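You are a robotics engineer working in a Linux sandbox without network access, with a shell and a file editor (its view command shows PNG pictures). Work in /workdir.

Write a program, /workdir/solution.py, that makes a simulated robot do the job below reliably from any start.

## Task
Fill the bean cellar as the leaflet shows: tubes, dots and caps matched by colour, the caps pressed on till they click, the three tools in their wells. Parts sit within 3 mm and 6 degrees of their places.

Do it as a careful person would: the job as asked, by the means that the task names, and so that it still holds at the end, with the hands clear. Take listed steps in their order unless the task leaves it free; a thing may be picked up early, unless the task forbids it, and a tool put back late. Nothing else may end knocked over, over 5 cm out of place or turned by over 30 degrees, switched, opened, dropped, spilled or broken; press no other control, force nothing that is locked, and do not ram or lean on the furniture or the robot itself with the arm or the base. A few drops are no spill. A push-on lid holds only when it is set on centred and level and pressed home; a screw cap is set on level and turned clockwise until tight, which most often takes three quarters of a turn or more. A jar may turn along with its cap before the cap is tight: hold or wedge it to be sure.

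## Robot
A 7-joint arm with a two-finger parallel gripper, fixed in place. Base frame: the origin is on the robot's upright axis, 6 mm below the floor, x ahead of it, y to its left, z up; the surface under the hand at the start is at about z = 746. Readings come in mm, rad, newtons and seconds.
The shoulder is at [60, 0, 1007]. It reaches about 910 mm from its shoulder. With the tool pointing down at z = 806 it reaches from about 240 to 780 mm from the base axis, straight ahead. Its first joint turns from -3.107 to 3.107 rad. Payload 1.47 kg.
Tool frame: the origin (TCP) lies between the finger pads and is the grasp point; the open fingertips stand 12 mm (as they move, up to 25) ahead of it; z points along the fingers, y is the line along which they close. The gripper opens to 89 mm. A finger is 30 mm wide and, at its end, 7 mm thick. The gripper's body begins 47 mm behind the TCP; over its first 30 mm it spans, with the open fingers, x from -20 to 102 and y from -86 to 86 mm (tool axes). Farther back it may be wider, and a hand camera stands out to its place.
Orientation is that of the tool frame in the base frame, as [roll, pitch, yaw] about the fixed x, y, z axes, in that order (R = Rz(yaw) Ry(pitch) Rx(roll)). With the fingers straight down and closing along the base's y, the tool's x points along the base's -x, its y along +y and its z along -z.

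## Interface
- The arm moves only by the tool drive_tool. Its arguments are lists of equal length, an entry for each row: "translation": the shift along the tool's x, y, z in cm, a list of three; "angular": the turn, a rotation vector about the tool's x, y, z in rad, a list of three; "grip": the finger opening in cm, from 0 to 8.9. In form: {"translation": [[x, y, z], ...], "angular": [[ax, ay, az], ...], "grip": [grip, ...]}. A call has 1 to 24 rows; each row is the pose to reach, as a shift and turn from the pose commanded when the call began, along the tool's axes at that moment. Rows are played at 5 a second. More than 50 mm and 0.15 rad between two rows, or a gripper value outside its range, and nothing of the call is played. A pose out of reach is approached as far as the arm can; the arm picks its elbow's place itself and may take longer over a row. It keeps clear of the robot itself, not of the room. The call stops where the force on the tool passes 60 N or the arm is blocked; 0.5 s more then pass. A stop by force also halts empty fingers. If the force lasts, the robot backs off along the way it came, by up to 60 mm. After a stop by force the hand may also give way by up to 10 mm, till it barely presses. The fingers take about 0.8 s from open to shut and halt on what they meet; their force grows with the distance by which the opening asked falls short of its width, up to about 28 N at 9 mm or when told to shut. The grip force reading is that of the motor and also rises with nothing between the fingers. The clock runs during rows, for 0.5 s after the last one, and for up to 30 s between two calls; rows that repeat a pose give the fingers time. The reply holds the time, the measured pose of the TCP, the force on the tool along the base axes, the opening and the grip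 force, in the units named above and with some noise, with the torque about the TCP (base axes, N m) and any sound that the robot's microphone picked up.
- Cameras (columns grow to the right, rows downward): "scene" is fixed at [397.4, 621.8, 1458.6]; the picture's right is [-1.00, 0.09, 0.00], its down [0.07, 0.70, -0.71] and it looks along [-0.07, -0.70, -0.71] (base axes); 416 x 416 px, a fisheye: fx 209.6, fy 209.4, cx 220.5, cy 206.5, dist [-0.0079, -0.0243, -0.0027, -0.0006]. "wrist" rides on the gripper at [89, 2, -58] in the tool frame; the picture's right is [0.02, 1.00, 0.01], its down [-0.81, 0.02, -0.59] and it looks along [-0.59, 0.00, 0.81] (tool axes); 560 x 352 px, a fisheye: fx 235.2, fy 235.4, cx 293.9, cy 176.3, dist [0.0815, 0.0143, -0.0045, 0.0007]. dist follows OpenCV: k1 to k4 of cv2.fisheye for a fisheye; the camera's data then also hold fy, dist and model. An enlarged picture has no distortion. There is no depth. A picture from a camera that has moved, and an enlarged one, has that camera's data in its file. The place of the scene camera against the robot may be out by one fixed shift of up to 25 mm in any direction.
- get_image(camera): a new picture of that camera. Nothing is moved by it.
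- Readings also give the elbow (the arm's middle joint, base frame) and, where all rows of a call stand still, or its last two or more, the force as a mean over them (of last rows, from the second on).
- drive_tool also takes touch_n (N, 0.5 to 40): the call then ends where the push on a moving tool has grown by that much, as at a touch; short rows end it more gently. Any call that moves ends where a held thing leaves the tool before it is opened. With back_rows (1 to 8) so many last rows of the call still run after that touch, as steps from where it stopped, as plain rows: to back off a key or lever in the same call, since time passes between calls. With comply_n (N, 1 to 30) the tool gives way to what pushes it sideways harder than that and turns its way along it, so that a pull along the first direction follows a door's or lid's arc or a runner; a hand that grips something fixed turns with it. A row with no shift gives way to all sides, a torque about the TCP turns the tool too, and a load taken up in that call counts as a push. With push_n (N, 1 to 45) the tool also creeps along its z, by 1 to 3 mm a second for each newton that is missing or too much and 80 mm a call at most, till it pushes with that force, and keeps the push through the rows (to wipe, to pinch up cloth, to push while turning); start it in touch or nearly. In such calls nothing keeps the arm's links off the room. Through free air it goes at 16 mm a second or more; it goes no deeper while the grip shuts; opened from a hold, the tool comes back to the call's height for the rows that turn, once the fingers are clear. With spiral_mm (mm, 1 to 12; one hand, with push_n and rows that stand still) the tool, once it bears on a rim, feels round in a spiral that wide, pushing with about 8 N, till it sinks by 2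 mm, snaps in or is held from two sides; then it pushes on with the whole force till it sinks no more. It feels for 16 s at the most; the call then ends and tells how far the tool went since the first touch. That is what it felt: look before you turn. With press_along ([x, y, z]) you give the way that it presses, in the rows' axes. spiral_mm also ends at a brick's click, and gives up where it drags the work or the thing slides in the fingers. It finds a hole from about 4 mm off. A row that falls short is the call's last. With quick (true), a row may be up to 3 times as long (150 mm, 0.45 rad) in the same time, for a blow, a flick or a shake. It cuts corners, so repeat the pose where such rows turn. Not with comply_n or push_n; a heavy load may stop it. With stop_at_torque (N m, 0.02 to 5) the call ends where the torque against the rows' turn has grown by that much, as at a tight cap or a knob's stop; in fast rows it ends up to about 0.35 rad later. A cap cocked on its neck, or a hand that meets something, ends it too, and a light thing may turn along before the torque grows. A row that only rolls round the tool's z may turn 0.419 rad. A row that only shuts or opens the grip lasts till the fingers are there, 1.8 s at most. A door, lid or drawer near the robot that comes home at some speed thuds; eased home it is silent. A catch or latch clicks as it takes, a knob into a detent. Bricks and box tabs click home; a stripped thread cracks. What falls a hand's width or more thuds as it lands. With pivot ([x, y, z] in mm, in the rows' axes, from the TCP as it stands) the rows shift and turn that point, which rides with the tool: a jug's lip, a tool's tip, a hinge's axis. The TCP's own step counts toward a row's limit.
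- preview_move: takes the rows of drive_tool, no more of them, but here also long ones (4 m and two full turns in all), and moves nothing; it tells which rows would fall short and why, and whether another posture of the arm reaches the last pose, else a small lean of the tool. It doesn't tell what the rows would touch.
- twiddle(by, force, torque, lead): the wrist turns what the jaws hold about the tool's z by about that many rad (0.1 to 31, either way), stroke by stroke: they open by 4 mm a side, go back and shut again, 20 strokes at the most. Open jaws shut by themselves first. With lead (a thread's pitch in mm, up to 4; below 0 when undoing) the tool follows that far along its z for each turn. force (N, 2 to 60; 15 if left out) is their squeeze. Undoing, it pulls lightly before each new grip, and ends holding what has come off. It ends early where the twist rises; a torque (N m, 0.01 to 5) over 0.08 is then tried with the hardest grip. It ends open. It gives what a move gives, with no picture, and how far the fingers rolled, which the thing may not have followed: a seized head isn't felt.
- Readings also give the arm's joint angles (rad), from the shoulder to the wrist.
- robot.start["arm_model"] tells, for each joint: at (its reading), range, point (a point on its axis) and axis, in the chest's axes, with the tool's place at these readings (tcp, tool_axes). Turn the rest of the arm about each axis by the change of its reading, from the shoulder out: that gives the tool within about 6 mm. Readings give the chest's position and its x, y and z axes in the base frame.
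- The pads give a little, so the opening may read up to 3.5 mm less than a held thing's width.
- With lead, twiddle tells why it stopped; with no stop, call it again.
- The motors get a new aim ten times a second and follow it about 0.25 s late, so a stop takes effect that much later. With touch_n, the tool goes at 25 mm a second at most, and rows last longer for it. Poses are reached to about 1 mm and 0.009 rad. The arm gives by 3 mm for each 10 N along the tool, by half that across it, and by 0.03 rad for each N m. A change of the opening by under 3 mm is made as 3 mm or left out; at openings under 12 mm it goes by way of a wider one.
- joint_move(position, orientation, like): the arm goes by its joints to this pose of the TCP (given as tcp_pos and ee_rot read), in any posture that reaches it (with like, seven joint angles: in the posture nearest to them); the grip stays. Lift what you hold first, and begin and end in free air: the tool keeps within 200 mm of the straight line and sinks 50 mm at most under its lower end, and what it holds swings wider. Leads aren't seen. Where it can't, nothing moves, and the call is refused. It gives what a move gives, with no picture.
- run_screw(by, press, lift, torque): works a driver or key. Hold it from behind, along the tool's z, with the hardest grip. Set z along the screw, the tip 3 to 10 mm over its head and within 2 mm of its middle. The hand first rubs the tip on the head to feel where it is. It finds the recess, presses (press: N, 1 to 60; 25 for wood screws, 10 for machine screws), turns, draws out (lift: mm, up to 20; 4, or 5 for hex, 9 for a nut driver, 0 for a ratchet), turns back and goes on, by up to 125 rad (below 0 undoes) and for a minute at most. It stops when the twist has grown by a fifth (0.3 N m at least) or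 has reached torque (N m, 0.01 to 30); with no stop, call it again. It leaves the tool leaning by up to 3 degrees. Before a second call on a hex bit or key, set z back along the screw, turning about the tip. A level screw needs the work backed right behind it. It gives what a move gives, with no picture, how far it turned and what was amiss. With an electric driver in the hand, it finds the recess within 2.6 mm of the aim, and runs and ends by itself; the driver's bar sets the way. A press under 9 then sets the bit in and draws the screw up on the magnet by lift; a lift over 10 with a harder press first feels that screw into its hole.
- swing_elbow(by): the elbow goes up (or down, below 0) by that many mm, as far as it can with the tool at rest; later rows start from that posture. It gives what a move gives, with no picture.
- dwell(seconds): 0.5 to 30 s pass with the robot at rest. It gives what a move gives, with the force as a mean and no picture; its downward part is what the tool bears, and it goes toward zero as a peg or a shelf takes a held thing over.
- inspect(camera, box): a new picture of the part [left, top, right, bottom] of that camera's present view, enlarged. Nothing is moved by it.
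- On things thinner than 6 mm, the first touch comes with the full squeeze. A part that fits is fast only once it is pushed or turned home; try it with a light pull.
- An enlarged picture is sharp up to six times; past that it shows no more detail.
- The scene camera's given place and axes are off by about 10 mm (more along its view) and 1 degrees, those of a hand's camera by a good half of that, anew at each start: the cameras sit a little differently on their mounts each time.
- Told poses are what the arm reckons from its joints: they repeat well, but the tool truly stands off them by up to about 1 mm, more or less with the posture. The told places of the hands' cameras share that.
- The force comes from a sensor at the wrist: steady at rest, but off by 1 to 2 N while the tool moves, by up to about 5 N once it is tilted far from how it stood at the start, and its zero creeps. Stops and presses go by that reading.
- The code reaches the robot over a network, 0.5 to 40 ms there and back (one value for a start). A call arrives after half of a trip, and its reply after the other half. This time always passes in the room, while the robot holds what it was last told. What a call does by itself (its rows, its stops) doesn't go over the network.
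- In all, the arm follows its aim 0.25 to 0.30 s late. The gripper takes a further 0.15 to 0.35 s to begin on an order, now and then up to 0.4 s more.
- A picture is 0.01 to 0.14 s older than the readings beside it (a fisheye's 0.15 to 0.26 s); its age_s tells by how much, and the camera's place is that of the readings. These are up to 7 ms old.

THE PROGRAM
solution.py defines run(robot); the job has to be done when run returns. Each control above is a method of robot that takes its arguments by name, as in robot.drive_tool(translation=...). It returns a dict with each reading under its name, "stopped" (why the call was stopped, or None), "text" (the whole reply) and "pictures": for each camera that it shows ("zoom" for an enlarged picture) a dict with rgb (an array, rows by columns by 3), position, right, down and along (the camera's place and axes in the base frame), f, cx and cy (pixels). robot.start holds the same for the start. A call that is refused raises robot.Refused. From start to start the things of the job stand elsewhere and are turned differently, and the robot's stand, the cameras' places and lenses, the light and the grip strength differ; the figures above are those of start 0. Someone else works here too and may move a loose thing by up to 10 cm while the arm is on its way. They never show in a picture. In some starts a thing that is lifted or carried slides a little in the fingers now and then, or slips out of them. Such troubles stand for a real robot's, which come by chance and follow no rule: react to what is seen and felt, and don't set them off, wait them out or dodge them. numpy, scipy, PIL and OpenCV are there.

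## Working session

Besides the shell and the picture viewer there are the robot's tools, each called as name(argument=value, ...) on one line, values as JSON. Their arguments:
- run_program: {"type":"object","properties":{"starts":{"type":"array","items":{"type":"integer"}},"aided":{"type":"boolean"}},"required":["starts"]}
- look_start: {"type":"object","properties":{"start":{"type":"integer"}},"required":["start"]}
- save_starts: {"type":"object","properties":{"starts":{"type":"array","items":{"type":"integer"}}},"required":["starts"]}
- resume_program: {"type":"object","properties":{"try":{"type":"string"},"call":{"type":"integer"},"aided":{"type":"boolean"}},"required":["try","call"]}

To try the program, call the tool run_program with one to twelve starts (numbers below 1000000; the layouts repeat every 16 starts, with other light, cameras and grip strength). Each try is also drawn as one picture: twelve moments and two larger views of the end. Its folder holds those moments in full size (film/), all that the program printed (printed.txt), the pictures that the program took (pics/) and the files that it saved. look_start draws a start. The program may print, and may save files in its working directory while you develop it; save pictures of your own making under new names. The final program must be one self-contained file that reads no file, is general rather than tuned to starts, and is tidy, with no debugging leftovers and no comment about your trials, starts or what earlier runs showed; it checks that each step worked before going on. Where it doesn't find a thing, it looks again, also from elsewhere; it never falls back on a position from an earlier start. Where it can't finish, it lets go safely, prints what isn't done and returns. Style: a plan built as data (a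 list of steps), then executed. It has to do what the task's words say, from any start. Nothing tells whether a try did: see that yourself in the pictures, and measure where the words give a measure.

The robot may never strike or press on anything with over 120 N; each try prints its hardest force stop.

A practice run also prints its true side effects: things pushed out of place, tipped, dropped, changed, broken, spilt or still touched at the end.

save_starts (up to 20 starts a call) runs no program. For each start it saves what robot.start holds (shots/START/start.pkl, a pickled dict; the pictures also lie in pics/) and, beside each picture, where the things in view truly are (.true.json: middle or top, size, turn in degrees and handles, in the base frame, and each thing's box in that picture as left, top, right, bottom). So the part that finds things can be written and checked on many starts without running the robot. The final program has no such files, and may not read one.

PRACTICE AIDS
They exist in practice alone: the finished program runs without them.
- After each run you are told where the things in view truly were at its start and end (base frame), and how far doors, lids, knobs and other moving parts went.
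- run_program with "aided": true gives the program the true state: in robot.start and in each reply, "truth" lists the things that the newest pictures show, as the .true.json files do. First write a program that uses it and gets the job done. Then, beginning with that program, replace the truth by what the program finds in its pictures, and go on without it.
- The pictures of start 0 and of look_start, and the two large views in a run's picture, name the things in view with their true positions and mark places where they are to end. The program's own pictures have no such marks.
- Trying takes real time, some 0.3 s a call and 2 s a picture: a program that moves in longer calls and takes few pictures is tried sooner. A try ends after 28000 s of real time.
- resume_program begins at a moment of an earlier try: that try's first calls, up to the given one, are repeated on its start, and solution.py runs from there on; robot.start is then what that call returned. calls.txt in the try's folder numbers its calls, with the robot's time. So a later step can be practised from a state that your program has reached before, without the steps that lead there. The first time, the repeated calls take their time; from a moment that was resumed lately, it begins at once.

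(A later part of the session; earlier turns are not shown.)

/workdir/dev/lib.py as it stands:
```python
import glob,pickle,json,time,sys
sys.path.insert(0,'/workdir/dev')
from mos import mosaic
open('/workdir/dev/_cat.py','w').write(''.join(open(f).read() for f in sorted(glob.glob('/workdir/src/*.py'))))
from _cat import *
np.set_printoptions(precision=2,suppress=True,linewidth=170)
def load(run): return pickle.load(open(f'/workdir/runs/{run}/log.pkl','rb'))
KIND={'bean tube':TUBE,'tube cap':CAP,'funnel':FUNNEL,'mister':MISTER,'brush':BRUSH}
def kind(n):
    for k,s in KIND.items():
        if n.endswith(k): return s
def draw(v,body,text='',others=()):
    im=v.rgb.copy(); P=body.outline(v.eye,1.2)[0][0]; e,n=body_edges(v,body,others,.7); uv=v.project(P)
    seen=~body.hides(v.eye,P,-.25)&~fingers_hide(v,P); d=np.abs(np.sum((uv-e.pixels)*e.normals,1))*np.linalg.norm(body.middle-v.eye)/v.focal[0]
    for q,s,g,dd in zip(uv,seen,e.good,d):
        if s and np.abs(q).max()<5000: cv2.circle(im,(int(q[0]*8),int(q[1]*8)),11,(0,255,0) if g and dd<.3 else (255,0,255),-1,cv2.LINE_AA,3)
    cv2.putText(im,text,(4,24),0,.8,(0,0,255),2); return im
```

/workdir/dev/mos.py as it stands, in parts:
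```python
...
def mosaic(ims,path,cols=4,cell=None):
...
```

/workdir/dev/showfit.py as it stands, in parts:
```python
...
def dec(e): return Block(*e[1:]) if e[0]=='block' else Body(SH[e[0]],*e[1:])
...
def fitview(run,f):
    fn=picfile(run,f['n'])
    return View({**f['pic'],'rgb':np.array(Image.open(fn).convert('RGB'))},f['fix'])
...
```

run_program(starts=[17,18,28,30,31,29,39,47], aided=true)

```text
start 17: the program ran to its end; ended at 920 s after 572 calls; force stops 0; side effects: none; picture: runs/014_start17/film.png
truly, at the start (base frame, mm): bean cellar block middle [482.0, 363.0, 761.0], turned 48.0 degrees; red bean tube middle [662.0, 164.0, 790.0], turned -11.0 degrees; orange bean tube middle [216.0, 691.0, 785.0], turned 48.0 degrees; yellow bean tube middle [612.0, 205.0, 790.0], turned -35.0 degrees; green bean tube middle [617.0, 110.0, 790.0], turned -131.0 degrees; blue bean tube middle [567.0, 152.0, 790.0], turned 113.0 degrees; purple bean tube middle [667.0, 68.0, 790.0], turned 166.0 degrees; bean funnel middle [221.0, 497.0, 776.0], turned 140.0 degrees; bean mister middle [761.0, 204.0, 783.0], turned 9.0 degrees; grinder brush middle [685.0, 269.0, 788.0], turned 90.0 degrees; red tube cap middle [308.0, 561.0, 766.0], turned -7.0 degrees; orange tube cap middle [295.0, 640.0, 766.0], turned 6.0 degrees; yellow tube cap middle [251.0, 591.0, 766.0], turned 77.0 degrees; green tube cap middle [325.0, 511.0, 766.0], turned 142.0 degrees; blue tube cap middle [373.0, 540.0, 766.0], turned 84.0 degrees; purple tube cap middle [347.0, 611.0, 766.0], turned -147.0 degrees
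truly, at the end (base frame, mm): bean cellar block middle [482.0, 363.0, 761.0], turned 48.0 degrees; red bean tube middle [386.0, 298.0, 797.0], turned 34.0 degrees; orange bean tube middle [417.0, 332.0, 797.0], turned 19.0 degrees; yellow bean tube middle [446.0, 365.0, 797.0], turned -7.0 degrees; green bean tube middle [475.0, 399.0, 797.0], turned -96.0 degrees; blue bean tube middle [506.0, 433.0, 797.0], turned 143.0 degrees; purple bean tube middle [536.0, 467.0, 797.0], turned -154.0 degrees; bean funnel middle [449.0, 280.0, 783.0], turned 28.0 degrees; bean mister middle [505.0, 343.0, 790.0], turned 130.0 degrees; grinder brush middle [561.0, 407.0, 795.0], turned -135.0 degrees; red tube cap middle [386.0, 298.0, 837.0], turned -87.0 degrees; orange tube cap middle [417.0, 332.0, 837.0], turned -66.0 degrees; yellow tube cap middle [446.0, 365.0, 837.0], turned 24.0 degrees; green tube cap middle [475.0, 399.0, 837.0], turned 95.0 degrees; blue tube cap middle [506.0, 433.0, 837.0], turned 42.0 degrees; purple tube cap middle [536.0, 467.0, 837.0], turned -163.0 degrees
brush: it slipped out of the fingers
brush: it found no way there; nothing moved
brush: it found no way there; nothing moved
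brush: it found no way there; nothing moved
The bean cellar is filled.
missed taps 7 snaps [26, 25, 29, 33, 19, 35] real 1754 cpu 101 479:stopped in row 12: the held thing left the tool ; 479:! ; 487:V ; 508:out of reach, approached as far as the arm can: ro ; 509:out of reach, approached as far as the arm can: ro ; 510:REFUSED joint_move ; 530:out of reach, approached as far as the arm can: ro ; 531:out of reach, approached as far as the arm can: ro ; 532:REFUSED joint_move ; 533:out of reach, approached as far as the arm can: ro ; 534:out of reach, approached as far as the arm can: ro ; 535:REFUSED joint_move ; 537:slid 3

start 18: the program ran to its end; ended at 806 s after 498 calls; force stops 0; side effects: none; picture: runs/014_start18/film.png
truly, at the start (base frame, mm): bean cellar block middle [396.0, 279.0, 753.0], turned 55.0 degrees; red bean tube middle [344.0, 499.0, 781.0], turned -87.0 degrees; orange bean tube middle [205.0, 532.0, 781.0], turned -157.0 degrees; yellow bean tube middle [252.0, 490.0, 781.0], turned -29.0 degrees; green bean tube middle [297.0, 541.0, 781.0], turned -177.0 degrees; blue bean tube middle [299.0, 449.0, 781.0], turned -133.0 degrees; purple bean tube middle [250.0, 583.0, 781.0], turned -40.0 degrees; bean funnel middle [720.0, 125.0, 767.0], turned 74.0 degrees; bean mister middle [161.0, 581.0, 769.0], turned -146.0 degrees; grinder brush middle [227.0, 390.0, 779.0], turned 43.0 degrees; red tube cap middle [613.0, -15.0, 757.0], turned 77.0 degrees; orange tube cap middle [650.0, 51.0, 757.0], turned -61.0 degrees; yellow tube cap middle [623.0, 91.0, 757.0], turned -24.0 degrees; green tube cap middle [652.0, -42.0, 757.0], turned 80.0 degrees; blue tube cap middle [585.0, 40.0, 757.0], turned -24.0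 degrees; purple tube cap middle [690.0, 14.0, 757.0], turned 32.0 degrees
truly, at the end (base frame, mm): bean cellar block middle [396.0, 279.0, 753.0], turned 55.0 degrees; red bean tube middle [312.0, 204.0, 787.0], turned -107.0 degrees; orange bean tube middle [338.0, 241.0, 787.0], turned 161.0 degrees; yellow bean tube middle [362.0, 277.0, 787.0], turned -48.0 degrees; green bean tube middle [387.0, 312.0, 787.0], turned 157.0 degrees; blue bean tube middle [411.0, 348.0, 787.0], turned -154.0 degrees; purple bean tube middle [435.0, 384.0, 787.0], turned -72.0 degrees; bean funnel middle [373.0, 195.0, 774.0], turned 29.0 degrees; bean mister middle [420.0, 263.0, 781.0], turned 114.0 degrees; grinder brush middle [467.0, 331.0, 785.0], turned -43.0 degrees; red tube cap middle [312.0, 204.0, 827.0], turned 122.0 degrees; orange tube cap middle [338.0, 241.0, 827.0], turned 28.0 degrees; yellow tube cap middle [362.0, 277.0, 827.0], turned 37.0 degrees; green tube cap middle [387.0, 312.0, 827.0], turned 154.0 degrees; blue tube cap middle [411.0, 348.0, 827.0], turned 41.0 degrees; purple tube cap middle [435.0, 384.0, 827.0], turned 71.0 degrees
The bean cellar is filled.
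missed taps 5 snaps [0, 18, 17, 16, 15, 14] real 1488 cpu 85

start 28: the program ran to its end; ended at 119 s after 63 calls; force stops 0; side effects: none; picture: runs/014_start28/film.png
truly, at the start (base frame, mm): bean cellar block middle [504.0, 389.0, 761.0], turned -76.0 degrees; red bean tube middle [294.0, 465.0, 788.0], turned -46.0 degrees; orange bean tube middle [255.0, 512.0, 788.0], turned 10.0 degrees; yellow bean tube middle [185.0, 647.0, 784.0], turned -119.0 degrees; green bean tube middle [414.0, 584.0, 784.0], turned -62.0 degrees; blue bean tube middle [307.0, 554.0, 788.0], turned -31.0 degrees; purple bean tube middle [217.0, 560.0, 788.0], turned 90.0 degrees; bean funnel middle [690.0, 183.0, 775.0], turned 22.0 degrees; bean mister middle [141.0, 600.0, 777.0], turned -161.0 degrees; grinder brush middle [216.0, 419.0, 787.0], turned 112.0 degrees; red tube cap middle [574.0, 73.0, 766.0], turned -165.0 degrees; orange tube cap middle [633.0, 147.0, 766.0], turned 49.0 degrees; yellow tube cap middle [637.0, 79.0, 766.0], turned -149.0 degrees; green tube cap middle [613.0, 12.0, 766.0], turned -13.0 degrees; blue tube cap middle [589.0, 164.0, 766.0], turned 111.0 degrees; purple tube cap middle [532.0, 100.0, 766.0], turned -131.0 degrees
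truly, at the end (base frame, mm): bean cellar block middle [504.0, 389.0, 761.0], turned -76.0 degrees; red bean tube middle [257.0, 467.0, 771.0], turned -92.0 degrees; orange bean tube middle [255.0, 512.0, 788.0], turned 10.0 degrees; yellow bean tube middle [185.0, 647.0, 784.0], turned -119.0 degrees; green bean tube middle [414.0, 584.0, 784.0], turned -62.0 degrees; blue bean tube middle [307.0, 554.0, 788.0], turned -31.0 degrees; purple bean tube middle [217.0, 560.0, 788.0], turned 90.0 degrees; bean funnel middle [690.0, 183.0, 775.0], turned 22.0 degrees; bean mister middle [141.0, 600.0, 777.0], turned -161.0 degrees; grinder brush middle [216.0, 419.0, 787.0], turned 112.0 degrees; orange tube cap middle [633.0, 147.0, 766.0], turned 49.0 degrees; yellow tube cap middle [637.0, 79.0, 766.0], turned -149.0 degrees; blue tube cap middle [589.0, 164.0, 766.0], turned 111.0 degrees; bean tube board middle [241.0, 500.0, 750.0], turned -51.0 degrees
red tube: it slipped out of the fingers
red tube: there is no way to take it
red tube: there is no way to take it
red tube: there is no way to take it
red tube: there is no way to take it
red tube: there is no way to take it
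red tube: there is no way to take it
red tube: there is no way to take it
Not done: red tube, orange tube, yellow tube, green tube, blue tube, purple tube, red cap, orange cap, yellow cap, green cap, blue cap, purple cap, funnel, mister, brush
missed taps 0 snaps [] real 197 cpu 19 47:stopped in row 4: the held thing left the tool ; 47:! ; 55:V ; 62:! ; 62:! ; 62:! ; 62:! ; 62:! ; 62:! ; 62:!

start 30: the program ran to its end; ended at 911 s after 555 calls; force stops 0; side effects: none; picture: runs/014_start30/film.png
truly, at the start (base frame, mm): bean cellar block middle [457.0, 268.0, 770.0], turned -33.0 degrees; red bean tube middle [337.0, 585.0, 799.0], turned -135.0 degrees; orange bean tube middle [325.0, 438.0, 799.0], turned 97.0 degrees; yellow bean tube middle [299.0, 497.0, 799.0], turned -159.0 degrees; green bean tube middle [495.0, 477.0, 794.0], turned 39.0 degrees; blue bean tube middle [272.0, 557.0, 799.0], turned -93.0 degrees; purple bean tube middle [363.0, 526.0, 799.0], turned -75.0 degrees; bean funnel middle [714.0, 39.0, 785.0], turned -106.0 degrees; bean mister middle [247.0, 617.0, 787.0], turned 78.0 degrees; grinder brush middle [232.0, 413.0, 797.0], turned 81.0 degrees; red tube cap middle [563.0, -94.0, 775.0], turned -29.0 degrees; orange tube cap middle [519.0, 29.0, 775.0], turned 108.0 degrees; yellow tube cap middle [605.0, 56.0, 775.0], turned 171.0 degrees; green tube cap middle [561.0, -26.0, 775.0], turned -131.0 degrees; blue tube cap middle [647.0, -60.0, 775.0], turned 79.0 degrees; purple tube cap middle [611.0, -9.0, 775.0], turned 62.0 degrees
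truly, at the end (base frame, mm): bean cellar block middle [457.0, 268.0, 770.0], turned -33.0 degrees; red bean tube middle [378.0, 353.0, 806.0], turned -158.0 degrees; orange bean tube middle [416.0, 328.0, 806.0], turned 12.0 degrees; yellow bean tube middle [454.0, 304.0, 806.0], turned 118.0 degrees; green bean tube middle [492.0, 279.0, 806.0], turned -26.0 degrees; blue bean tube middle [529.0, 254.0, 806.0], turned 179.0 degrees; purple bean tube middle [567.0, 230.0, 806.0], turned -153.0 degrees; bean funnel middle [370.0, 289.0, 792.0], turned -52.0 degrees; bean mister middle [441.0, 243.0, 799.0], turned 61.0 degrees; grinder brush middle [512.0, 196.0, 804.0], turned -136.0 degrees; red tube cap middle [378.0, 353.0, 847.0], turned -22.0 degrees; orange tube cap middle [416.0, 328.0, 847.0], turned 86.0 degrees; yellow tube cap middle [454.0, 304.0, 847.0], turned 146.0 degrees; green tube cap middle [492.0, 279.0, 847.0], turned -134.0 degrees; blue tube cap middle [529.0, 254.0, 847.0], turned 75.0 degrees; purple tube cap middle [567.0, 230.0, 847.0], turned 45.0 degrees
brush: it stuck on the way in
brush: it stuck on the way in
The bean cellar is filled.
missed taps 7 snaps [15, 14, 20, 21, 33, 31] real 1726 cpu 90 483:! ; 500:!

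start 31: the program ran to its end; ended at 881 s after 535 calls; force stops 0; side effects: none; picture: runs/014_start31/film.png
truly, at the start (base frame, mm): bean cellar block middle [494.0, 203.0, 758.0], turned -53.0 degrees; red bean tube middle [278.0, 487.0, 788.0], turned 25.0 degrees; orange bean tube middle [328.0, 339.0, 788.0], turned -84.0 degrees; yellow bean tube middle [227.0, 433.0, 788.0], turned 59.0 degrees; green bean tube middle [485.0, 373.0, 783.0], turned -102.0 degrees; blue bean tube middle [278.0, 386.0, 788.0], turned -56.0 degrees; purple bean tube middle [328.0, 441.0, 788.0], turned 6.0 degrees; bean funnel middle [762.0, 57.0, 773.0], turned 141.0 degrees; bean mister middle [182.0, 466.0, 776.0], turned -26.0 degrees; grinder brush middle [248.0, 276.0, 786.0], turned 61.0 degrees; red tube cap middle [652.0, -15.0, 763.0], turned -107.0 degrees; orange tube cap middle [614.0, -50.0, 763.0], turned 29.0 degrees; yellow tube cap middle [578.0, 14.0, 763.0], turned 18.0 degrees; green tube cap middle [740.0, -45.0, 763.0], turned 175.0 degrees; blue tube cap middle [666.0, -131.0, 763.0], turned 43.0 degrees; purple tube cap middle [648.0, 38.0, 763.0], turned 60.0 degrees
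truly, at the end (base frame, mm): bean cellar block middle [494.0, 203.0, 758.0], turned -53.0 degrees; red bean tube middle [447.0, 317.0, 796.0], turned -31.0 degrees; orange bean tube middle [476.0, 278.0, 796.0], turned 151.0 degrees; yellow bean tube middle [504.0, 240.0, 796.0], turned -66.0 degrees; green bean tube middle [532.0, 201.0, 796.0], turned 179.0 degrees; blue bean tube middle [561.0, 163.0, 796.0], turned -155.0 degrees; purple bean tube middle [589.0, 125.0, 796.0], turned -91.0 degrees; bean funnel middle [415.0, 257.0, 781.0], turned 173.0 degrees; bean mister middle [468.0, 184.0, 788.0], turned -65.0 degrees; grinder brush middle [522.0, 112.0, 794.0], turned 41.0 degrees; red tube cap middle [447.0, 317.0, 839.0], turned -78.0 degrees; orange tube cap middle [476.0, 278.0, 839.0], turned 131.0 degrees; yellow tube cap middle [504.0, 240.0, 839.0], turned -41.0 degrees; green tube cap middle [532.0, 201.0, 839.0], turned 112.0 degrees; blue tube cap middle [561.0, 163.0, 839.0], turned -29.0 degrees; purple tube cap middle [589.0, 125.0, 839.0], turned 17.0 degrees
yellow cap: it is no longer where it was
The bean cellar is filled.
missed taps 3 snaps [38, 38, 36, 41, 33, 38] real 1690 cpu 95 262:! ; 269:V

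start 29: the program ran to its end; ended at 832 s after 523 calls; force stops 0; side effects: none; picture: runs/014_start29/film.png
truly, at the start (base frame, mm): bean cellar block middle [596.0, 263.0, 769.0], turned -139.0 degrees; red bean tube middle [431.0, 426.0, 799.0], turned 105.0 degrees; orange bean tube middle [279.0, 588.0, 794.0], turned 94.0 degrees; yellow bean tube middle [382.0, 670.0, 794.0], turned 28.0 degrees; green bean tube middle [450.0, 521.0, 799.0], turned -30.0 degrees; blue bean tube middle [392.0, 480.0, 799.0], turned 120.0 degrees; purple bean tube middle [489.0, 467.0, 799.0], turned 112.0 degrees; bean funnel middle [828.0, 119.0, 785.0], turned 155.0 degrees; bean mister middle [284.0, 465.0, 792.0], turned -113.0 degrees; grinder brush middle [343.0, 382.0, 797.0], turned -129.0 degrees; red tube cap middle [713.0, 111.0, 774.0], turned 17.0 degrees; orange tube cap middle [747.0, 59.0, 774.0], turned -116.0 degrees; yellow tube cap middle [777.0, -10.0, 774.0], turned 126.0 degrees; green tube cap middle [664.0, 87.0, 774.0], turned -29.0 degrees; blue tube cap middle [696.0, 32.0, 774.0], turned 144.0 degrees; purple tube cap middle [724.0, -34.0, 774.0], turned -3.0 degrees
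truly, at the end (base frame, mm): bean cellar block middle [597.0, 263.0, 769.0], turned -139.0 degrees; red bean tube middle [702.0, 317.0, 806.0], turned 82.0 degrees; orange bean tube middle [667.0, 286.0, 806.0], turned 35.0 degrees; yellow bean tube middle [633.0, 256.0, 806.0], turned -10.0 degrees; green bean tube middle [597.0, 226.0, 806.0], turned -98.0 degrees; blue bean tube middle [564.0, 196.0, 806.0], turned 77.0 degrees; purple bean tube middle [528.0, 166.0, 806.0], turned 77.0 degrees; bean funnel middle [641.0, 343.0, 792.0], turned 128.0 degrees; bean mister middle [576.0, 285.0, 799.0], turned 132.0 degrees; grinder brush middle [511.0, 229.0, 804.0], turned 128.0 degrees; red tube cap middle [702.0, 317.0, 847.0], turned 17.0 degrees; orange tube cap middle [667.0, 286.0, 847.0], turned -81.0 degrees; yellow tube cap middle [633.0, 256.0, 847.0], turned 171.0 degrees; green tube cap middle [597.0, 226.0, 847.0], turned -8.0 degrees; blue tube cap middle [564.0, 196.0, 847.0], turned 152.0 degrees; purple tube cap middle [528.0, 166.0, 847.0], turned 0.0 degrees
The bean cellar is filled.
missed taps 5 snaps [38, 38, 37, 39, 36, 39] real 1595 cpu 87 47:slid 16 ; 277:slid 3 ; 435:slid 5

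start 39: the program ran to its end; ended at 897 s after 559 calls; force stops 0; side effects: none; picture: runs/014_start39/film.png
truly, at the start (base frame, mm): bean cellar block middle [478.0, 323.0, 761.0], turned -58.0 degrees; red bean tube middle [620.0, 35.0, 789.0], turned -172.0 degrees; orange bean tube middle [551.0, 137.0, 789.0], turned -172.0 degrees; yellow bean tube middle [190.0, 635.0, 784.0], turned -128.0 degrees; green bean tube middle [586.0, 86.0, 789.0], turned -14.0 degrees; blue bean tube middle [675.0, 72.0, 789.0], turned 53.0 degrees; purple bean tube middle [641.0, 123.0, 789.0], turned -37.0 degrees; bean funnel middle [266.0, 517.0, 775.0], turned -3.0 degrees; bean mister middle [484.0, 75.0, 782.0], turned -61.0 degrees; grinder brush middle [537.0, -4.0, 787.0], turned -40.0 degrees; red tube cap middle [199.0, 439.0, 766.0], turned 146.0 degrees; orange tube cap middle [227.0, 344.0, 766.0], turned 178.0 degrees; yellow tube cap middle [134.0, 435.0, 766.0], turned -43.0 degrees; green tube cap middle [239.0, 404.0, 766.0], turned 134.0 degrees; blue tube cap middle [138.0, 484.0, 766.0], turned -164.0 degrees; purple tube cap middle [188.0, 393.0, 766.0], turned 15.0 degrees
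truly, at the end (base frame, mm): bean cellar block middle [478.0, 324.0, 761.0], turned -58.0 degrees; red bean tube middle [444.0, 428.0, 795.0], turned -120.0 degrees; orange bean tube middle [467.0, 392.0, 795.0], turned 122.0 degrees; yellow bean tube middle [489.0, 356.0, 795.0], turned 111.0 degrees; green bean tube middle [512.0, 319.0, 795.0], turned -66.0 degrees; blue bean tube middle [535.0, 284.0, 795.0], turned -13.0 degrees; purple bean tube middle [558.0, 247.0, 795.0], turned -92.0 degrees; bean funnel middle [411.0, 376.0, 782.0], turned -41.0 degrees; bean mister middle [454.0, 309.0, 789.0], turned -38.0 degrees; grinder brush middle [497.0, 240.0, 793.0], turned -23.0 degrees; red tube cap middle [444.0, 428.0, 834.0], turned 155.0 degrees; orange tube cap middle [467.0, 392.0, 834.0], turned -162.0 degrees; yellow tube cap middle [489.0, 356.0, 834.0], turned 13.0 degrees; green tube cap middle [512.0, 319.0, 834.0], turned 50.0 degrees; blue tube cap middle [535.0, 284.0, 834.0], turned -153.0 degrees; purple tube cap middle [558.0, 247.0, 834.0], turned -110.0 degrees
purple cap: it is no longer where it was
The bean cellar is filled.
missed taps 7 snaps [26, 33, 40, 40, 40, 34] real 1703 cpu 95 387:! ; 395:V

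start 47: the program ran to its end; ended at 775 s after 469 calls; force stops 0; side effects: none; picture: runs/014_start47/film.png
truly, at the start (base frame, mm): bean cellar block middle [494.0, 203.0, 758.0], turned -53.0 degrees; red bean tube middle [278.0, 487.0, 788.0], turned 25.0 degrees; orange bean tube middle [328.0, 339.0, 788.0], turned -84.0 degrees; yellow bean tube middle [227.0, 433.0, 788.0], turned 59.0 degrees; green bean tube middle [485.0, 373.0, 783.0], turned -102.0 degrees; blue bean tube middle [278.0, 386.0, 788.0], turned -56.0 degrees; purple bean tube middle [328.0, 441.0, 788.0], turned 6.0 degrees; bean mister middle [182.0, 466.0, 776.0], turned -26.0 degrees; grinder brush middle [248.0, 276.0, 786.0], turned 61.0 degrees; red tube cap middle [652.0, -15.0, 763.0], turned -107.0 degrees; orange tube cap middle [614.0, -50.0, 763.0], turned 29.0 degrees; yellow tube cap middle [578.0, 14.0, 763.0], turned 18.0 degrees; green tube cap middle [740.0, -45.0, 763.0], turned 175.0 degrees; blue tube cap middle [666.0, -131.0, 763.0], turned 43.0 degrees; purple tube cap middle [648.0, 38.0, 763.0], turned 60.0 degrees; bean tube board middle [263.0, 371.0, 745.0], turned -43.0 degrees
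truly, at the end (base frame, mm): bean cellar block middle [494.0, 203.0, 758.0], turned -53.0 degrees; red bean tube middle [447.0, 316.0, 796.0], turned -29.0 degrees; orange bean tube middle [475.0, 278.0, 796.0], turned 152.0 degrees; yellow bean tube middle [504.0, 240.0, 796.0], turned -65.0 degrees; green bean tube middle [532.0, 201.0, 796.0], turned 178.0 degrees; blue bean tube middle [561.0, 163.0, 796.0], turned -155.0 degrees; purple bean tube middle [589.0, 125.0, 796.0], turned -92.0 degrees; bean funnel middle [415.0, 256.0, 781.0], turned 173.0 degrees; bean mister middle [469.0, 184.0, 788.0], turned -66.0 degrees; grinder brush middle [522.0, 112.0, 794.0], turned 26.0 degrees; red tube cap middle [447.0, 316.0, 839.0], turned -69.0 degrees; orange tube cap middle [475.0, 278.0, 839.0], turned 11.0 degrees; yellow tube cap middle [504.0, 240.0, 839.0], turned -8.0 degrees; green tube cap middle [532.0, 201.0, 839.0], turned 140.0 degrees; blue tube cap middle [561.0, 163.0, 839.0], turned 151.0 degrees; purple tube cap middle [589.0, 125.0, 839.0], turned 18.0 degrees
The bean cellar is filled.
missed taps 0 snaps [16, 16, 16, 0, 14, 0] real 1469 cpu 83
```

```bash
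cd /workdir && cat > dev/tr.sh <<'E'
#!/bin/bash
awk -F'[][ ]' -v a=$2 -v b=$3 '{ if ($2>=a && $2<=b) print }' /workdir/runs/$1/trace.txt | cut -c1-${4:-180}
E
chmod +x dev/tr.sh; dev/tr.sh 014_start28 38 62 | head -40; python3 dev/showfit.py 014_start28:41r,58r,58,62 2>&1 | tail -1
```

```text
[38 66s] leaflet Leaflet(foot=array([599.8, 547.6, 743.8]), back=array([0.8, 0.6, 0. ]))
[38 66s] best [('0.77', [589, 164, 768], 0), ('0.74', [574, 73, 768], 0), ('0.71', [636, 79, 768], 0), ('0.70', [632, 147, 768], 0), ('0.56', [532, 101, 768], 0), ('0.54', [613, 13
[38 66s] best [('0.61', [691, 181, 775], 0)] next 0.16
[38 66s] best [('0.54', [295, 465, 788], 0), ('0.52', [413, 583, 788], 0), ('0.52', [255, 513, 788], 0), ('0.47', [216, 561, 788], 0), ('0.45', [307, 555, 788], 0), ('0.32', [186, 
[38 66s] best [('0.46', [141, 600, 781], 0)] next 0.16
[38 66s] best [('0.61', [215, 420, 786], 0)] next 0.31
[38 66s] PERFORM red tube
[38 66s] grasp [-180.    0.   55.] az 63 open 42 room 10.2
[39 76s]    d 20 [295.6 464.9 973.4] F [0 0 0] w 42.2 T[294 465 788]/0
[40 78s]    d 5 [294.9 465.  889.6] F [0 0 0] w 42.2 T[294 465 788]/0
[41 78s] measure reach_for tube 0.87 d [-0.9 -0.8  1.9] ax [-0.1 -0. ] mid [294.2 464.3 789.6] /0 T[294 465 788]/0
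[42 81s]    d 7 t5 [293.9 464.6 866.8] F [0 0 0] w 42.2 T[294 465 788]/0
[43 83s]    d 11 t5 [294.6 464.6 823.4] F [0 0 0] w 42.2 T[294 465 788]/0
[44 83s] measure reach_for tube 0.84 d [ 0.3 -0.5 -0.3] ax [0.  0.1] mid [294.5 463.9 789.6] /0 T[294 465 788]/0
[45 86s]    d 2 [294.6 464.6 823.5] F [0 0 0] w 27.9 T[294 465 788]/0
[46 87s]    d 3 [294.3 464.5 844.1] F [0 1 0] w 27.9 T[294 464 809]/0
[47 88s]    d 5 [294.8 464.1 937.7] F [0 0 0] w 16.0 stopped in row 4: the held thing left the tool T[257 467 771]/90
[47 88s] TROUBLE go it slipped out of the fingers
[47 88s] PERFORM red tube
[47 88s] SEEK red tube
[48 89s]    d 2 [294.3 464.  974.3] F [0 1 0] w 16.0 T[257 467 771]/90
[49 92s]    d 10 [389.4 376.4 974. ] F [-1  1  0] w 16.0 T[257 467 771]/90
[51 94s]    d 9 [236.2 347.9 973.5] F [0 1 0] w 16.0 T[257 467 771]/90
[53 95s]    d 1 [236.3 348.  973.5] F [0 1 0] w 16.0 T[257 467 771]/90
[54 97s]    d 9 [168.5 488.5 973.9] F [0 1 0] w 16.0 T[257 467 771]/90
[55 97s] best [('0.35', [256, 467, 771], 85), ('0.21', [468, 501, 775], 91), ('0.19', [482, 503, 778], 95)] next 0.16
[55 97s] CONFIRM red tube
[55 97s] viewpoints 7
[56 105s]    d 10 [267.6 448.5 974. ] F [0 1 0] w 16.0 T[257 467 771]/90
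[57 107s]    d 5 [267.9 448.3 910.7] F [0 1 0] w 16.0 T[257 467 771]/90
[58 107s] measure confirm tube 0.86 d [ 0.1 -1.  -2.2] ax [-5.4 -0.3] mid [258.1 466.6 773.5] /91 T[257 467 771]/90
[58 107s] measure confirm tube 0.54 d [-2.3 -0.9  1.7] ax [-4.1  0.4] mid [242.5 467.  772.6] /91 T[257 467 771]/90
[59 109s]    d 3 [267.  448.1 974.1] F [0 1 0] w 16.0 T[257 467 771]/90
[60 113s]    d 15 [277.7 471.8 973.2] F [0 1 0] w 16.0 T[257 467 771]/90
[61 114s]    d 5 [277.8 471.1 910.5] F [0 1 0] w 16.0 T[257 467 771]/90
[62 114s] measure confirm tube 0.76 d [0.4 0.5 0.1] ax [0.2 0. ] mid [258.  467.1 773.7] /90 T[257 467 771]/90
[62 114s] measure confirm tube 0.74 d [ 0.3  0.4 -0.4] ax [ 1.7 -0.6] mid [242.7 467.9 773.8] /91 T[257 467 771]/90
[62 114s] TROUBLE choose_grasp there is no way to take it
[62 114s] PERFORM red tube
[62 114s] TROUBLE choose_grasp there is no way to take it
```

```bash
cd /workdir && dev/tr.sh 014_start30 464 530 150 | grep -v "^\S* \S*    d [0-9]* \[" 
```

```text
[464 766s] measure reach_for brush 0.58 d [ 0.  -0.5 -0.1] ax [-0.1  0. ] mid [232.5 412.5 796.9] /0 T[232 413 797]/0
[470 777s] measure gauge_held brush 0.61 d [-2.  -0.3 -0.4] ax [-3.   0.3] mid [512.6 196.2 950.1] /3 T[512 196 950]/0
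[470 777s] held [-1.3  0.9 71.2] 0.3 mid [512.8 197.  950.5] T[512 196 950]/0
[471 777s] block True [457.6 269.  790. ] -33.26
[476 791s]    d 19 t5 [513.  198.  869.3] F [0 0 0] w 18.8 T[513 198 842]/1
[476 791s] ENTER brush
[477 791s] measure gauge_held brush 0.66 d [-0.   0.3  1.8] ax [-0.6  0.5] mid [512.7 197.3 842. ] /1 T[513 198 842]/1
[477 791s] held [-1.8  1.3 71.2] 0.3 mid [512.2 196.7 840.3] T[513 198 842]/1
[477 791s] block False [457.6 269.  790. ] -33.26
[479 794s]    d 9 t2.5 [513.5 198.3 858.9] F [0 0 0] w 18.8 stopped in row 8: TOUCH T[513 198 832]/1
[479 794s] depth 2.29 off [ 0.6 -0.2]
[482 799s]    d 9 t2.5 [512.6 196.8 857.4] F [0 0 0] w 18.8 stopped in row 9: TOUCH T[512 196 830]/0
[482 799s] depth 3.78 off [-1.7  0. ]
[482 799s] depth 3.78 off [-1.7  0. ]
[483 800s]    d 21 t4 [512.9 197.4 857.6] F [0 0 0] w 18.8 stopped in row 3: TOUCH T[512 197 831]/0
[483 800s] depth 3.58 off [-1.1 -0.1]
[483 800s] TROUBLE place it stuck on the way in
[483 800s] PERFORM brush
[486 804s] measure gauge_held brush 0.66 d [0.5 0.1 2.1] ax [0.4 0.2] mid [512.3 196.9 952.9] /0 T[513 198 953]/0
[486 804s] held [-3.1  1.4 71. ] 0.7 mid [511.5 196.  951. ] T[513 198 953]/0
[487 804s] block True [457.8 268.1 790. ] -33.26
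[490 811s]    d 19 t5 [514.4 198.2 869.3] F [0 0 0] w 18.8 T[514 198 842]/0
[490 811s] ENTER brush
[491 811s] measure gauge_held brush 0.65 d [-0.6  0.1  1. ] ax [-1.1  0. ] mid [512.9 196.5 841.4] /1 T[514 198 842]/0
[491 811s] held [-2.8  1.4 70.9] -0.0 mid [512.7 196.3 840.6] T[514 198 842]/0
[491 811s] block False [457.8 268.1 790. ] -33.26
[493 815s]    d 9 t2.5 [514.7 198.5 859.1] F [0 0 0] w 18.8 stopped in row 9: TOUCH T[514 198 832]/0
[493 815s] depth 1.79 off [ 0.4 -0.3]
[496 819s]    d 9 t2.5 [514.3 197.  857.9] F [0 0 0] w 18.8 stopped in row 8: TOUCH T[513 197 831]/0
[496 819s] depth 2.99 off [-0.9  0.5]
[499 824s]    d 9 t2.5 [513.9 197.5 857.8] F [0 0 0] w 18.8 stopped in row 9: TOUCH T[513 197 831]/0
[499 824s] depth 3.09 off [-0.9  0. ]
[499 824s] depth 3.09 off [-0.9  0. ]
[500 825s]    d 21 t4 [514.  197.6 857.5] F [ 0  0 -1] w 18.8 stopped in row 4: TOUCH T[513 197 831]/1
[500 825s] depth 3.39 off [-0.7 -0.1]
[500 825s] TROUBLE place it stuck on the way in
[500 825s] PERFORM brush
[500 825s] SET_DOWN
[503 836s]    d 24 t3 [233.5 415.4 863.2] F [0 0 0] w 18.8 T[233 414 836]/1
[504 837s]    d 6 t3 [233.5 415.3 833.5] F [0 0 0] w 18.8 T[233 414 806]/1
[505 838s]    d 24 t2 [233.4 415.4 833.6] F [0 0 0] w 18.8 stopped in row 3: TOUCH T[233 414 807]/1
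[506 838s] MOVED grinder brush [233.0, 414.0, 807.0] [232.0, 411.0, 797.0] 2 tcp was [233.4 415.4 833.6]
[508 842s] measure set_down brush 0.55 d [-0.4 -0.4 -9.5] ax [-0.3  0. ] mid [232.3 412.4 795.5] /0 T[232 413 797]/1
[508 842s] grasp [180.   0. 110.] az 67 open 34 room 115.2
[513 850s] measure reach_for brush 0.59 d [ 0.4 -0.6 -0.7] ax [-0.1 -0.1] mid [233.  412.6 796.3] /0 T[232 412 797]/0
[514 852s]    d 7 t5 [232.8 413.3 875.7] F [0 0 0] w 34.4 T[232 412 797]/0
[515 855s]    d 12 t5 [233.1 412.9 825.4] F [0 0 0] w 34.4 T[232 412 797]/0
[516 855s] measure reach_for brush 0.62 d [-0.2 -0.7 -0.1] ax [-0.1 -0. ] mid [232.7 412.2 796.9] /0 T[232 412 797]/0
[522 869s] measure gauge_held brush 0.64 d [0.1 0.1 0.1] ax [ 0.6 -0.3] mid [513.1 196.5 951.9] /1 T[512 196 951]/1
[522 869s] held [-1.2 -0.5 70.8] 0.5 mid [513.1 196.6 951.9] T[512 196 951]/1
[523 869s] block True [457.8 269.3 790. ] -33.30
[526 876s]    d 19 t5 [512.  196.6 868.3] F [0 0 0] w 18.0 T[512 196 839]/0
[526 876s] ENTER brush
[527 876s] measure gauge_held brush 0.66 d [ 0.2  0.  -0.2] ax [-0.3 -0.1] mid [512.3 196.8 839.6] /0 T[512 196 840]/0
[527 876s] held [-0.5 -0.7 70.8] 0.2 mid [512.3 196.8 839.7] T[512 196 840]/0
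[527 876s] block True [458.1 269.3 790. ] -33.30
[529 880s]    d 9 t2.5 [512.5 196.7 855.6] F [0 0 0] w 18.0 T[512 196 827]/1
[529 880s] depth 5.22 off [ 0.4 -0.1]
[529 880s] depth 5.22 off [ 0.4 -0.1]
[530 885s]    d 20 t4 [513.1 196.5 832.9] F [0 0 0] w 18.0 stopped in row 20: TOUCH T[512 196 804]/1
[530 885s] depth 27.92 off [ 0.4 -0.7]
```

```bash
cd /workdir && dev/tr.sh 014_start30 465 476 150; for r in "42 52" "272 282" "430 440"; do dev/tr.sh 014_start29 $r 150 | grep -v "block\|ENTER"; done
```

```text
[465 768s]    d 2 [232.3 413.3 826.1] F [0 0 0] w 18.4 T[232 413 797]/0
[466 769s]    d 3 [232.3 413.2 846.1] F [0 0 0] w 18.4 T[232 412 817]/0
[467 770s]    d 5 [232.3 412.7 980. ] F [ 0  0 -1] w 18.4 T[232 412 951]/0
[468 776s]    d 24 [496.7 220.8 979.1] F [0 0 0] w 18.4 T[496 221 950]/0
[469 777s]    d 5 [512.9 195.5 979.5] F [ 0  0 -1] w 18.4 T[512 196 950]/0
[470 777s] measure gauge_held brush 0.61 d [-2.  -0.3 -0.4] ax [-3.   0.3] mid [512.6 196.2 950.1] /3 T[512 196 950]/0
[470 777s] held [-1.3  0.9 71.2] 0.3 mid [512.8 197.  950.5] T[512 196 950]/0
[471 777s] block True [457.6 269.  790. ] -33.26
[472 779s]    d 1 [512.8 195.6 979.5] F [0 0 0] w 18.4 T[512 196 950]/0
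[473 784s]    d 24 [512.4 197.9 979.3] F [0 0 0] w 18.4 T[512 198 950]/1
[474 786s]    d 2 [512.4 197.9 979.2] F [ 0  0 -1] w 18.4 T[512 198 950]/1
[475 786s]    d 1 [512.1 198.  950.9] F [ 0  0 -1] w 18.4 T[512 198 922]/1
[476 791s]    d 19 t5 [513.  198.  869.3] F [0 0 0] w 18.8 T[513 198 842]/1
[476 791s] ENTER brush
[42 78s] measure reach_for tube 0.86 d [-0.1 -0.  -0. ] ax [-0.1  0.1] mid [430.1 424.7 798. ] /0 T[431 426 799]/0
[43 80s]    d 2 [428.8 423.5 835.5] F [0 0 0] w 29.9 T[430 426 799]/0
[44 81s]    d 3 [429.2 423.3 855.6] F [0 0 0] w 29.9 T[431 426 802]/1
[45 82s]    d 5 [429.4 423.4 978.2] F [0 0 0] w 29.9 T[431 425 925]/1
[46 86s]    d 13 [699.3 315.8 977.6] F [0 0 0] w 29.9 T[701 317 925]/1
[47 86s] measure gauge_held tube 0.76 d [  0.1   0.1 -16.4] ax [0.7 0.2] mid [700.9 316.3 923.8] /1 T[701 317 925]/1
[47 86s] held [-18.7   0.1  96.9] 12.3 mid [700.9 316.3 923.8] T[701 317 925]/1
[49 87s]    d 1 [699.3 315.9 979. ] F [0 0 0] w 29.9 T[701 317 926]/1
[50 89s]    d 6 [698.9 314.3 978.5] F [0 0 0] w 29.9 T[701 316 926]/0
[51 90s]    d 1 [698.9 314.5 977.1] F [0 0 0] w 29.9 T[701 316 924]/0
[52 94s]    d 19 t5 [699.3 314.3 895.9] F [0 0 0] w 29.9 T[701 316 843]/0
[272 457s] measure reach_for cap 0.96 d [-0.2  0.2  0.1] ax [0. 0.] mid [775.9 -10.3 773.7] /0 T[777 -10 774]/0
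[273 459s]    d 2 [777.2 -10.9 794. ] F [0 0 1] w 36.4 T[777 -10 774]/0
[274 460s]    d 3 [776.9 -10.5 813.7] F [0 0 0] w 36.4 T[777 -10 794]/0
[275 462s]    d 6 [776.7 -10.5 976.4] F [0 0 0] w 36.4 T[776 -10 957]/0
[276 465s]    d 13 [632.3 256.1 979. ] F [0 0 0] w 36.0 T[631 256 963]/1
[277 465s] measure gauge_held cap 0.81 d [-0.7  0.4  3.2] ax [-0.8  0.2] mid [630.3 255.5 961.8] /1 T[631 256 963]/1
[277 465s] held [-7.1 -0.4 25.5] 10.5 mid [630.3 255.5 961.8] T[631 256 963]/1
[279 465s] measure verify tube 0.71 d [ 0.5 -0.4 -0. ] ax [-0.   0.1] mid [632.2 255.1 805.2] /0 T[633 256 806]/0
[280 469s]    d 8 [634.2 256.4 978.3] F [0 0 1] w 36.0 T[633 256 962]/0
[281 470s]    d 3 [635.2 256.5 905.2] F [0 0 0] w 36.0 T[634 256 889]/0
[282 472s]    d 7 t5 [635.  256.3 884.2] F [0 0 0] w 36.0 T[634 256 868]/0
[430 687s] measure reach_for funnel 0.59 d [ 0.1  0.4 -3.2] ax [-0.2  0.1] mid [825.2 119.1 775.5] /0 T[828 119 785]/0
[431 690s]    d 2 [821.6 118.2 812.5] F [0 0 1] w 50.4 T[828 120 785]/0
[432 691s]    d 3 [821.2 118.5 831.9] F [0 0 0] w 50.4 T[827 120 804]/0
[433 692s]    d 5 [821.3 117.8 978.4] F [0 0 0] w 50.4 T[827 119 951]/0
[434 696s]    d 13 [637.1 344.3 977.8] F [1 0 0] w 50.4 T[642 342 950]/0
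[435 696s] measure gauge_held funnel 0.87 d [0.8 0.3 4.9] ax [0.3 0. ] mid [641.4 341.7 948.9] /0 T[642 342 950]/0
[435 696s] held [-24.3  -0.3  54.5] 28.8 mid [641.4 341.7 948.9] T[642 342 950]/0
[437 697s]    d 1 [637.2 344.1 977.8] F [1 0 0] w 50.4 T[642 342 950]/0
[438 699s]    d 8 [637.2 343.1 978.3] F [0 0 0] w 50.4 T[642 342 950]/0
[439 700s]    d 2 [636.9 342.5 937.5] F [1 0 1] w 50.4 T[642 342 909]/0
[440 705s]    d 19 t5 [637.2 343.9 856.5] F [0 0 0] w 50.4 T[642 343 828]/0
```

View /tmp/m.png

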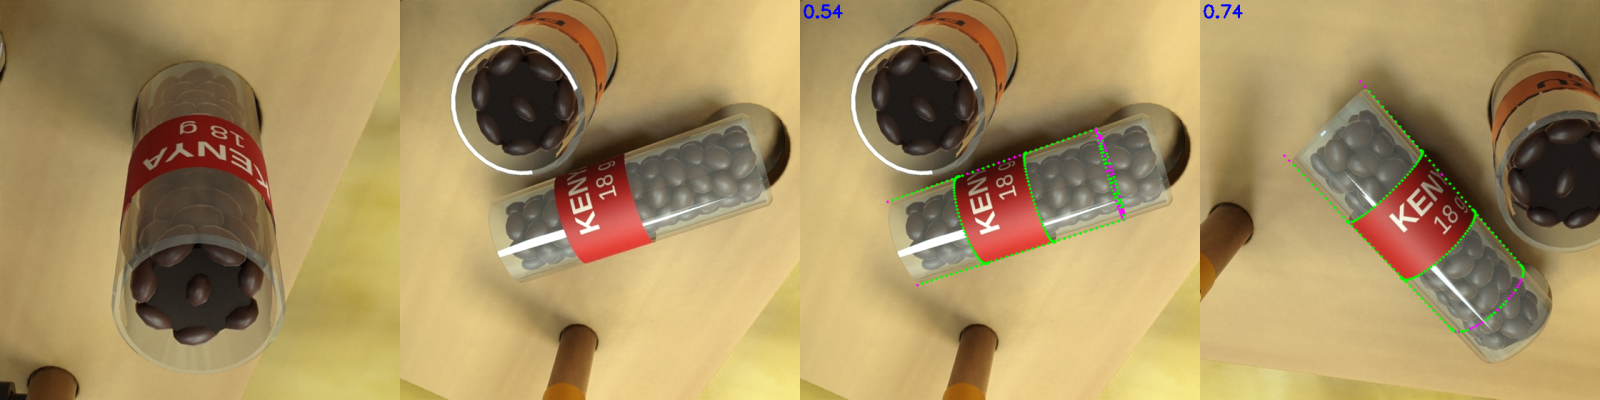

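```bash
cd /workdir && dev/tr.sh 014_start29 421 430 150 | grep "measure\|grasp"; ls runs/010_start33/pics | head; python3 - <<'E'
import sys; sys.path.insert(0,'/workdir/dev')
from showfit import *
run='014_start29'; F=[f for f in pickle.load(open(f'/workdir/runs/{run}/fits.pkl','rb')) if 421<f['n']<431]
ims=[draw(fitview(run,f),dec(f['fit']),'%.2f'%f['share']) for f in F]
ims.append(np.array(Image.open(sorted(glob.glob('/workdir/runs/010_start33/pics/*.png'))[-1]).convert('RGB')))
ims.append(np.array(Image.open('/workdir/runs/014_start28/pics/000_scene.png').convert('RGB')))
mosaic(ims,'/tmp/m.png',3,520)
E
```

```text
[422 674s] grasp [180. -29.   9.] az 9 open 65 room 91.8
[426 680s] measure reach_for funnel 0.68 d [-4.1 -0.3 -2.5] ax [0.1 0. ] mid [825.2 118.9 778.7] /0 T[828 119 785]/0
[428 684s] measure reach_for funnel 0.67 d [ 0.1 -0.3  0.7] ax [0.1 0. ] mid [825.3 118.6 779.4] /0 T[828 119 785]/0
[430 687s] measure reach_for funnel 0.59 d [ 0.1  0.4 -3.2] ax [-0.2  0.1] mid [825.2 119.1 775.5] /0 T[828 119 785]/0
000_scene.json
000_scene.png
000_wrist.json
000_wrist.png
005_zoom.json
005_zoom.png
008_zoom.json
008_zoom.png
```

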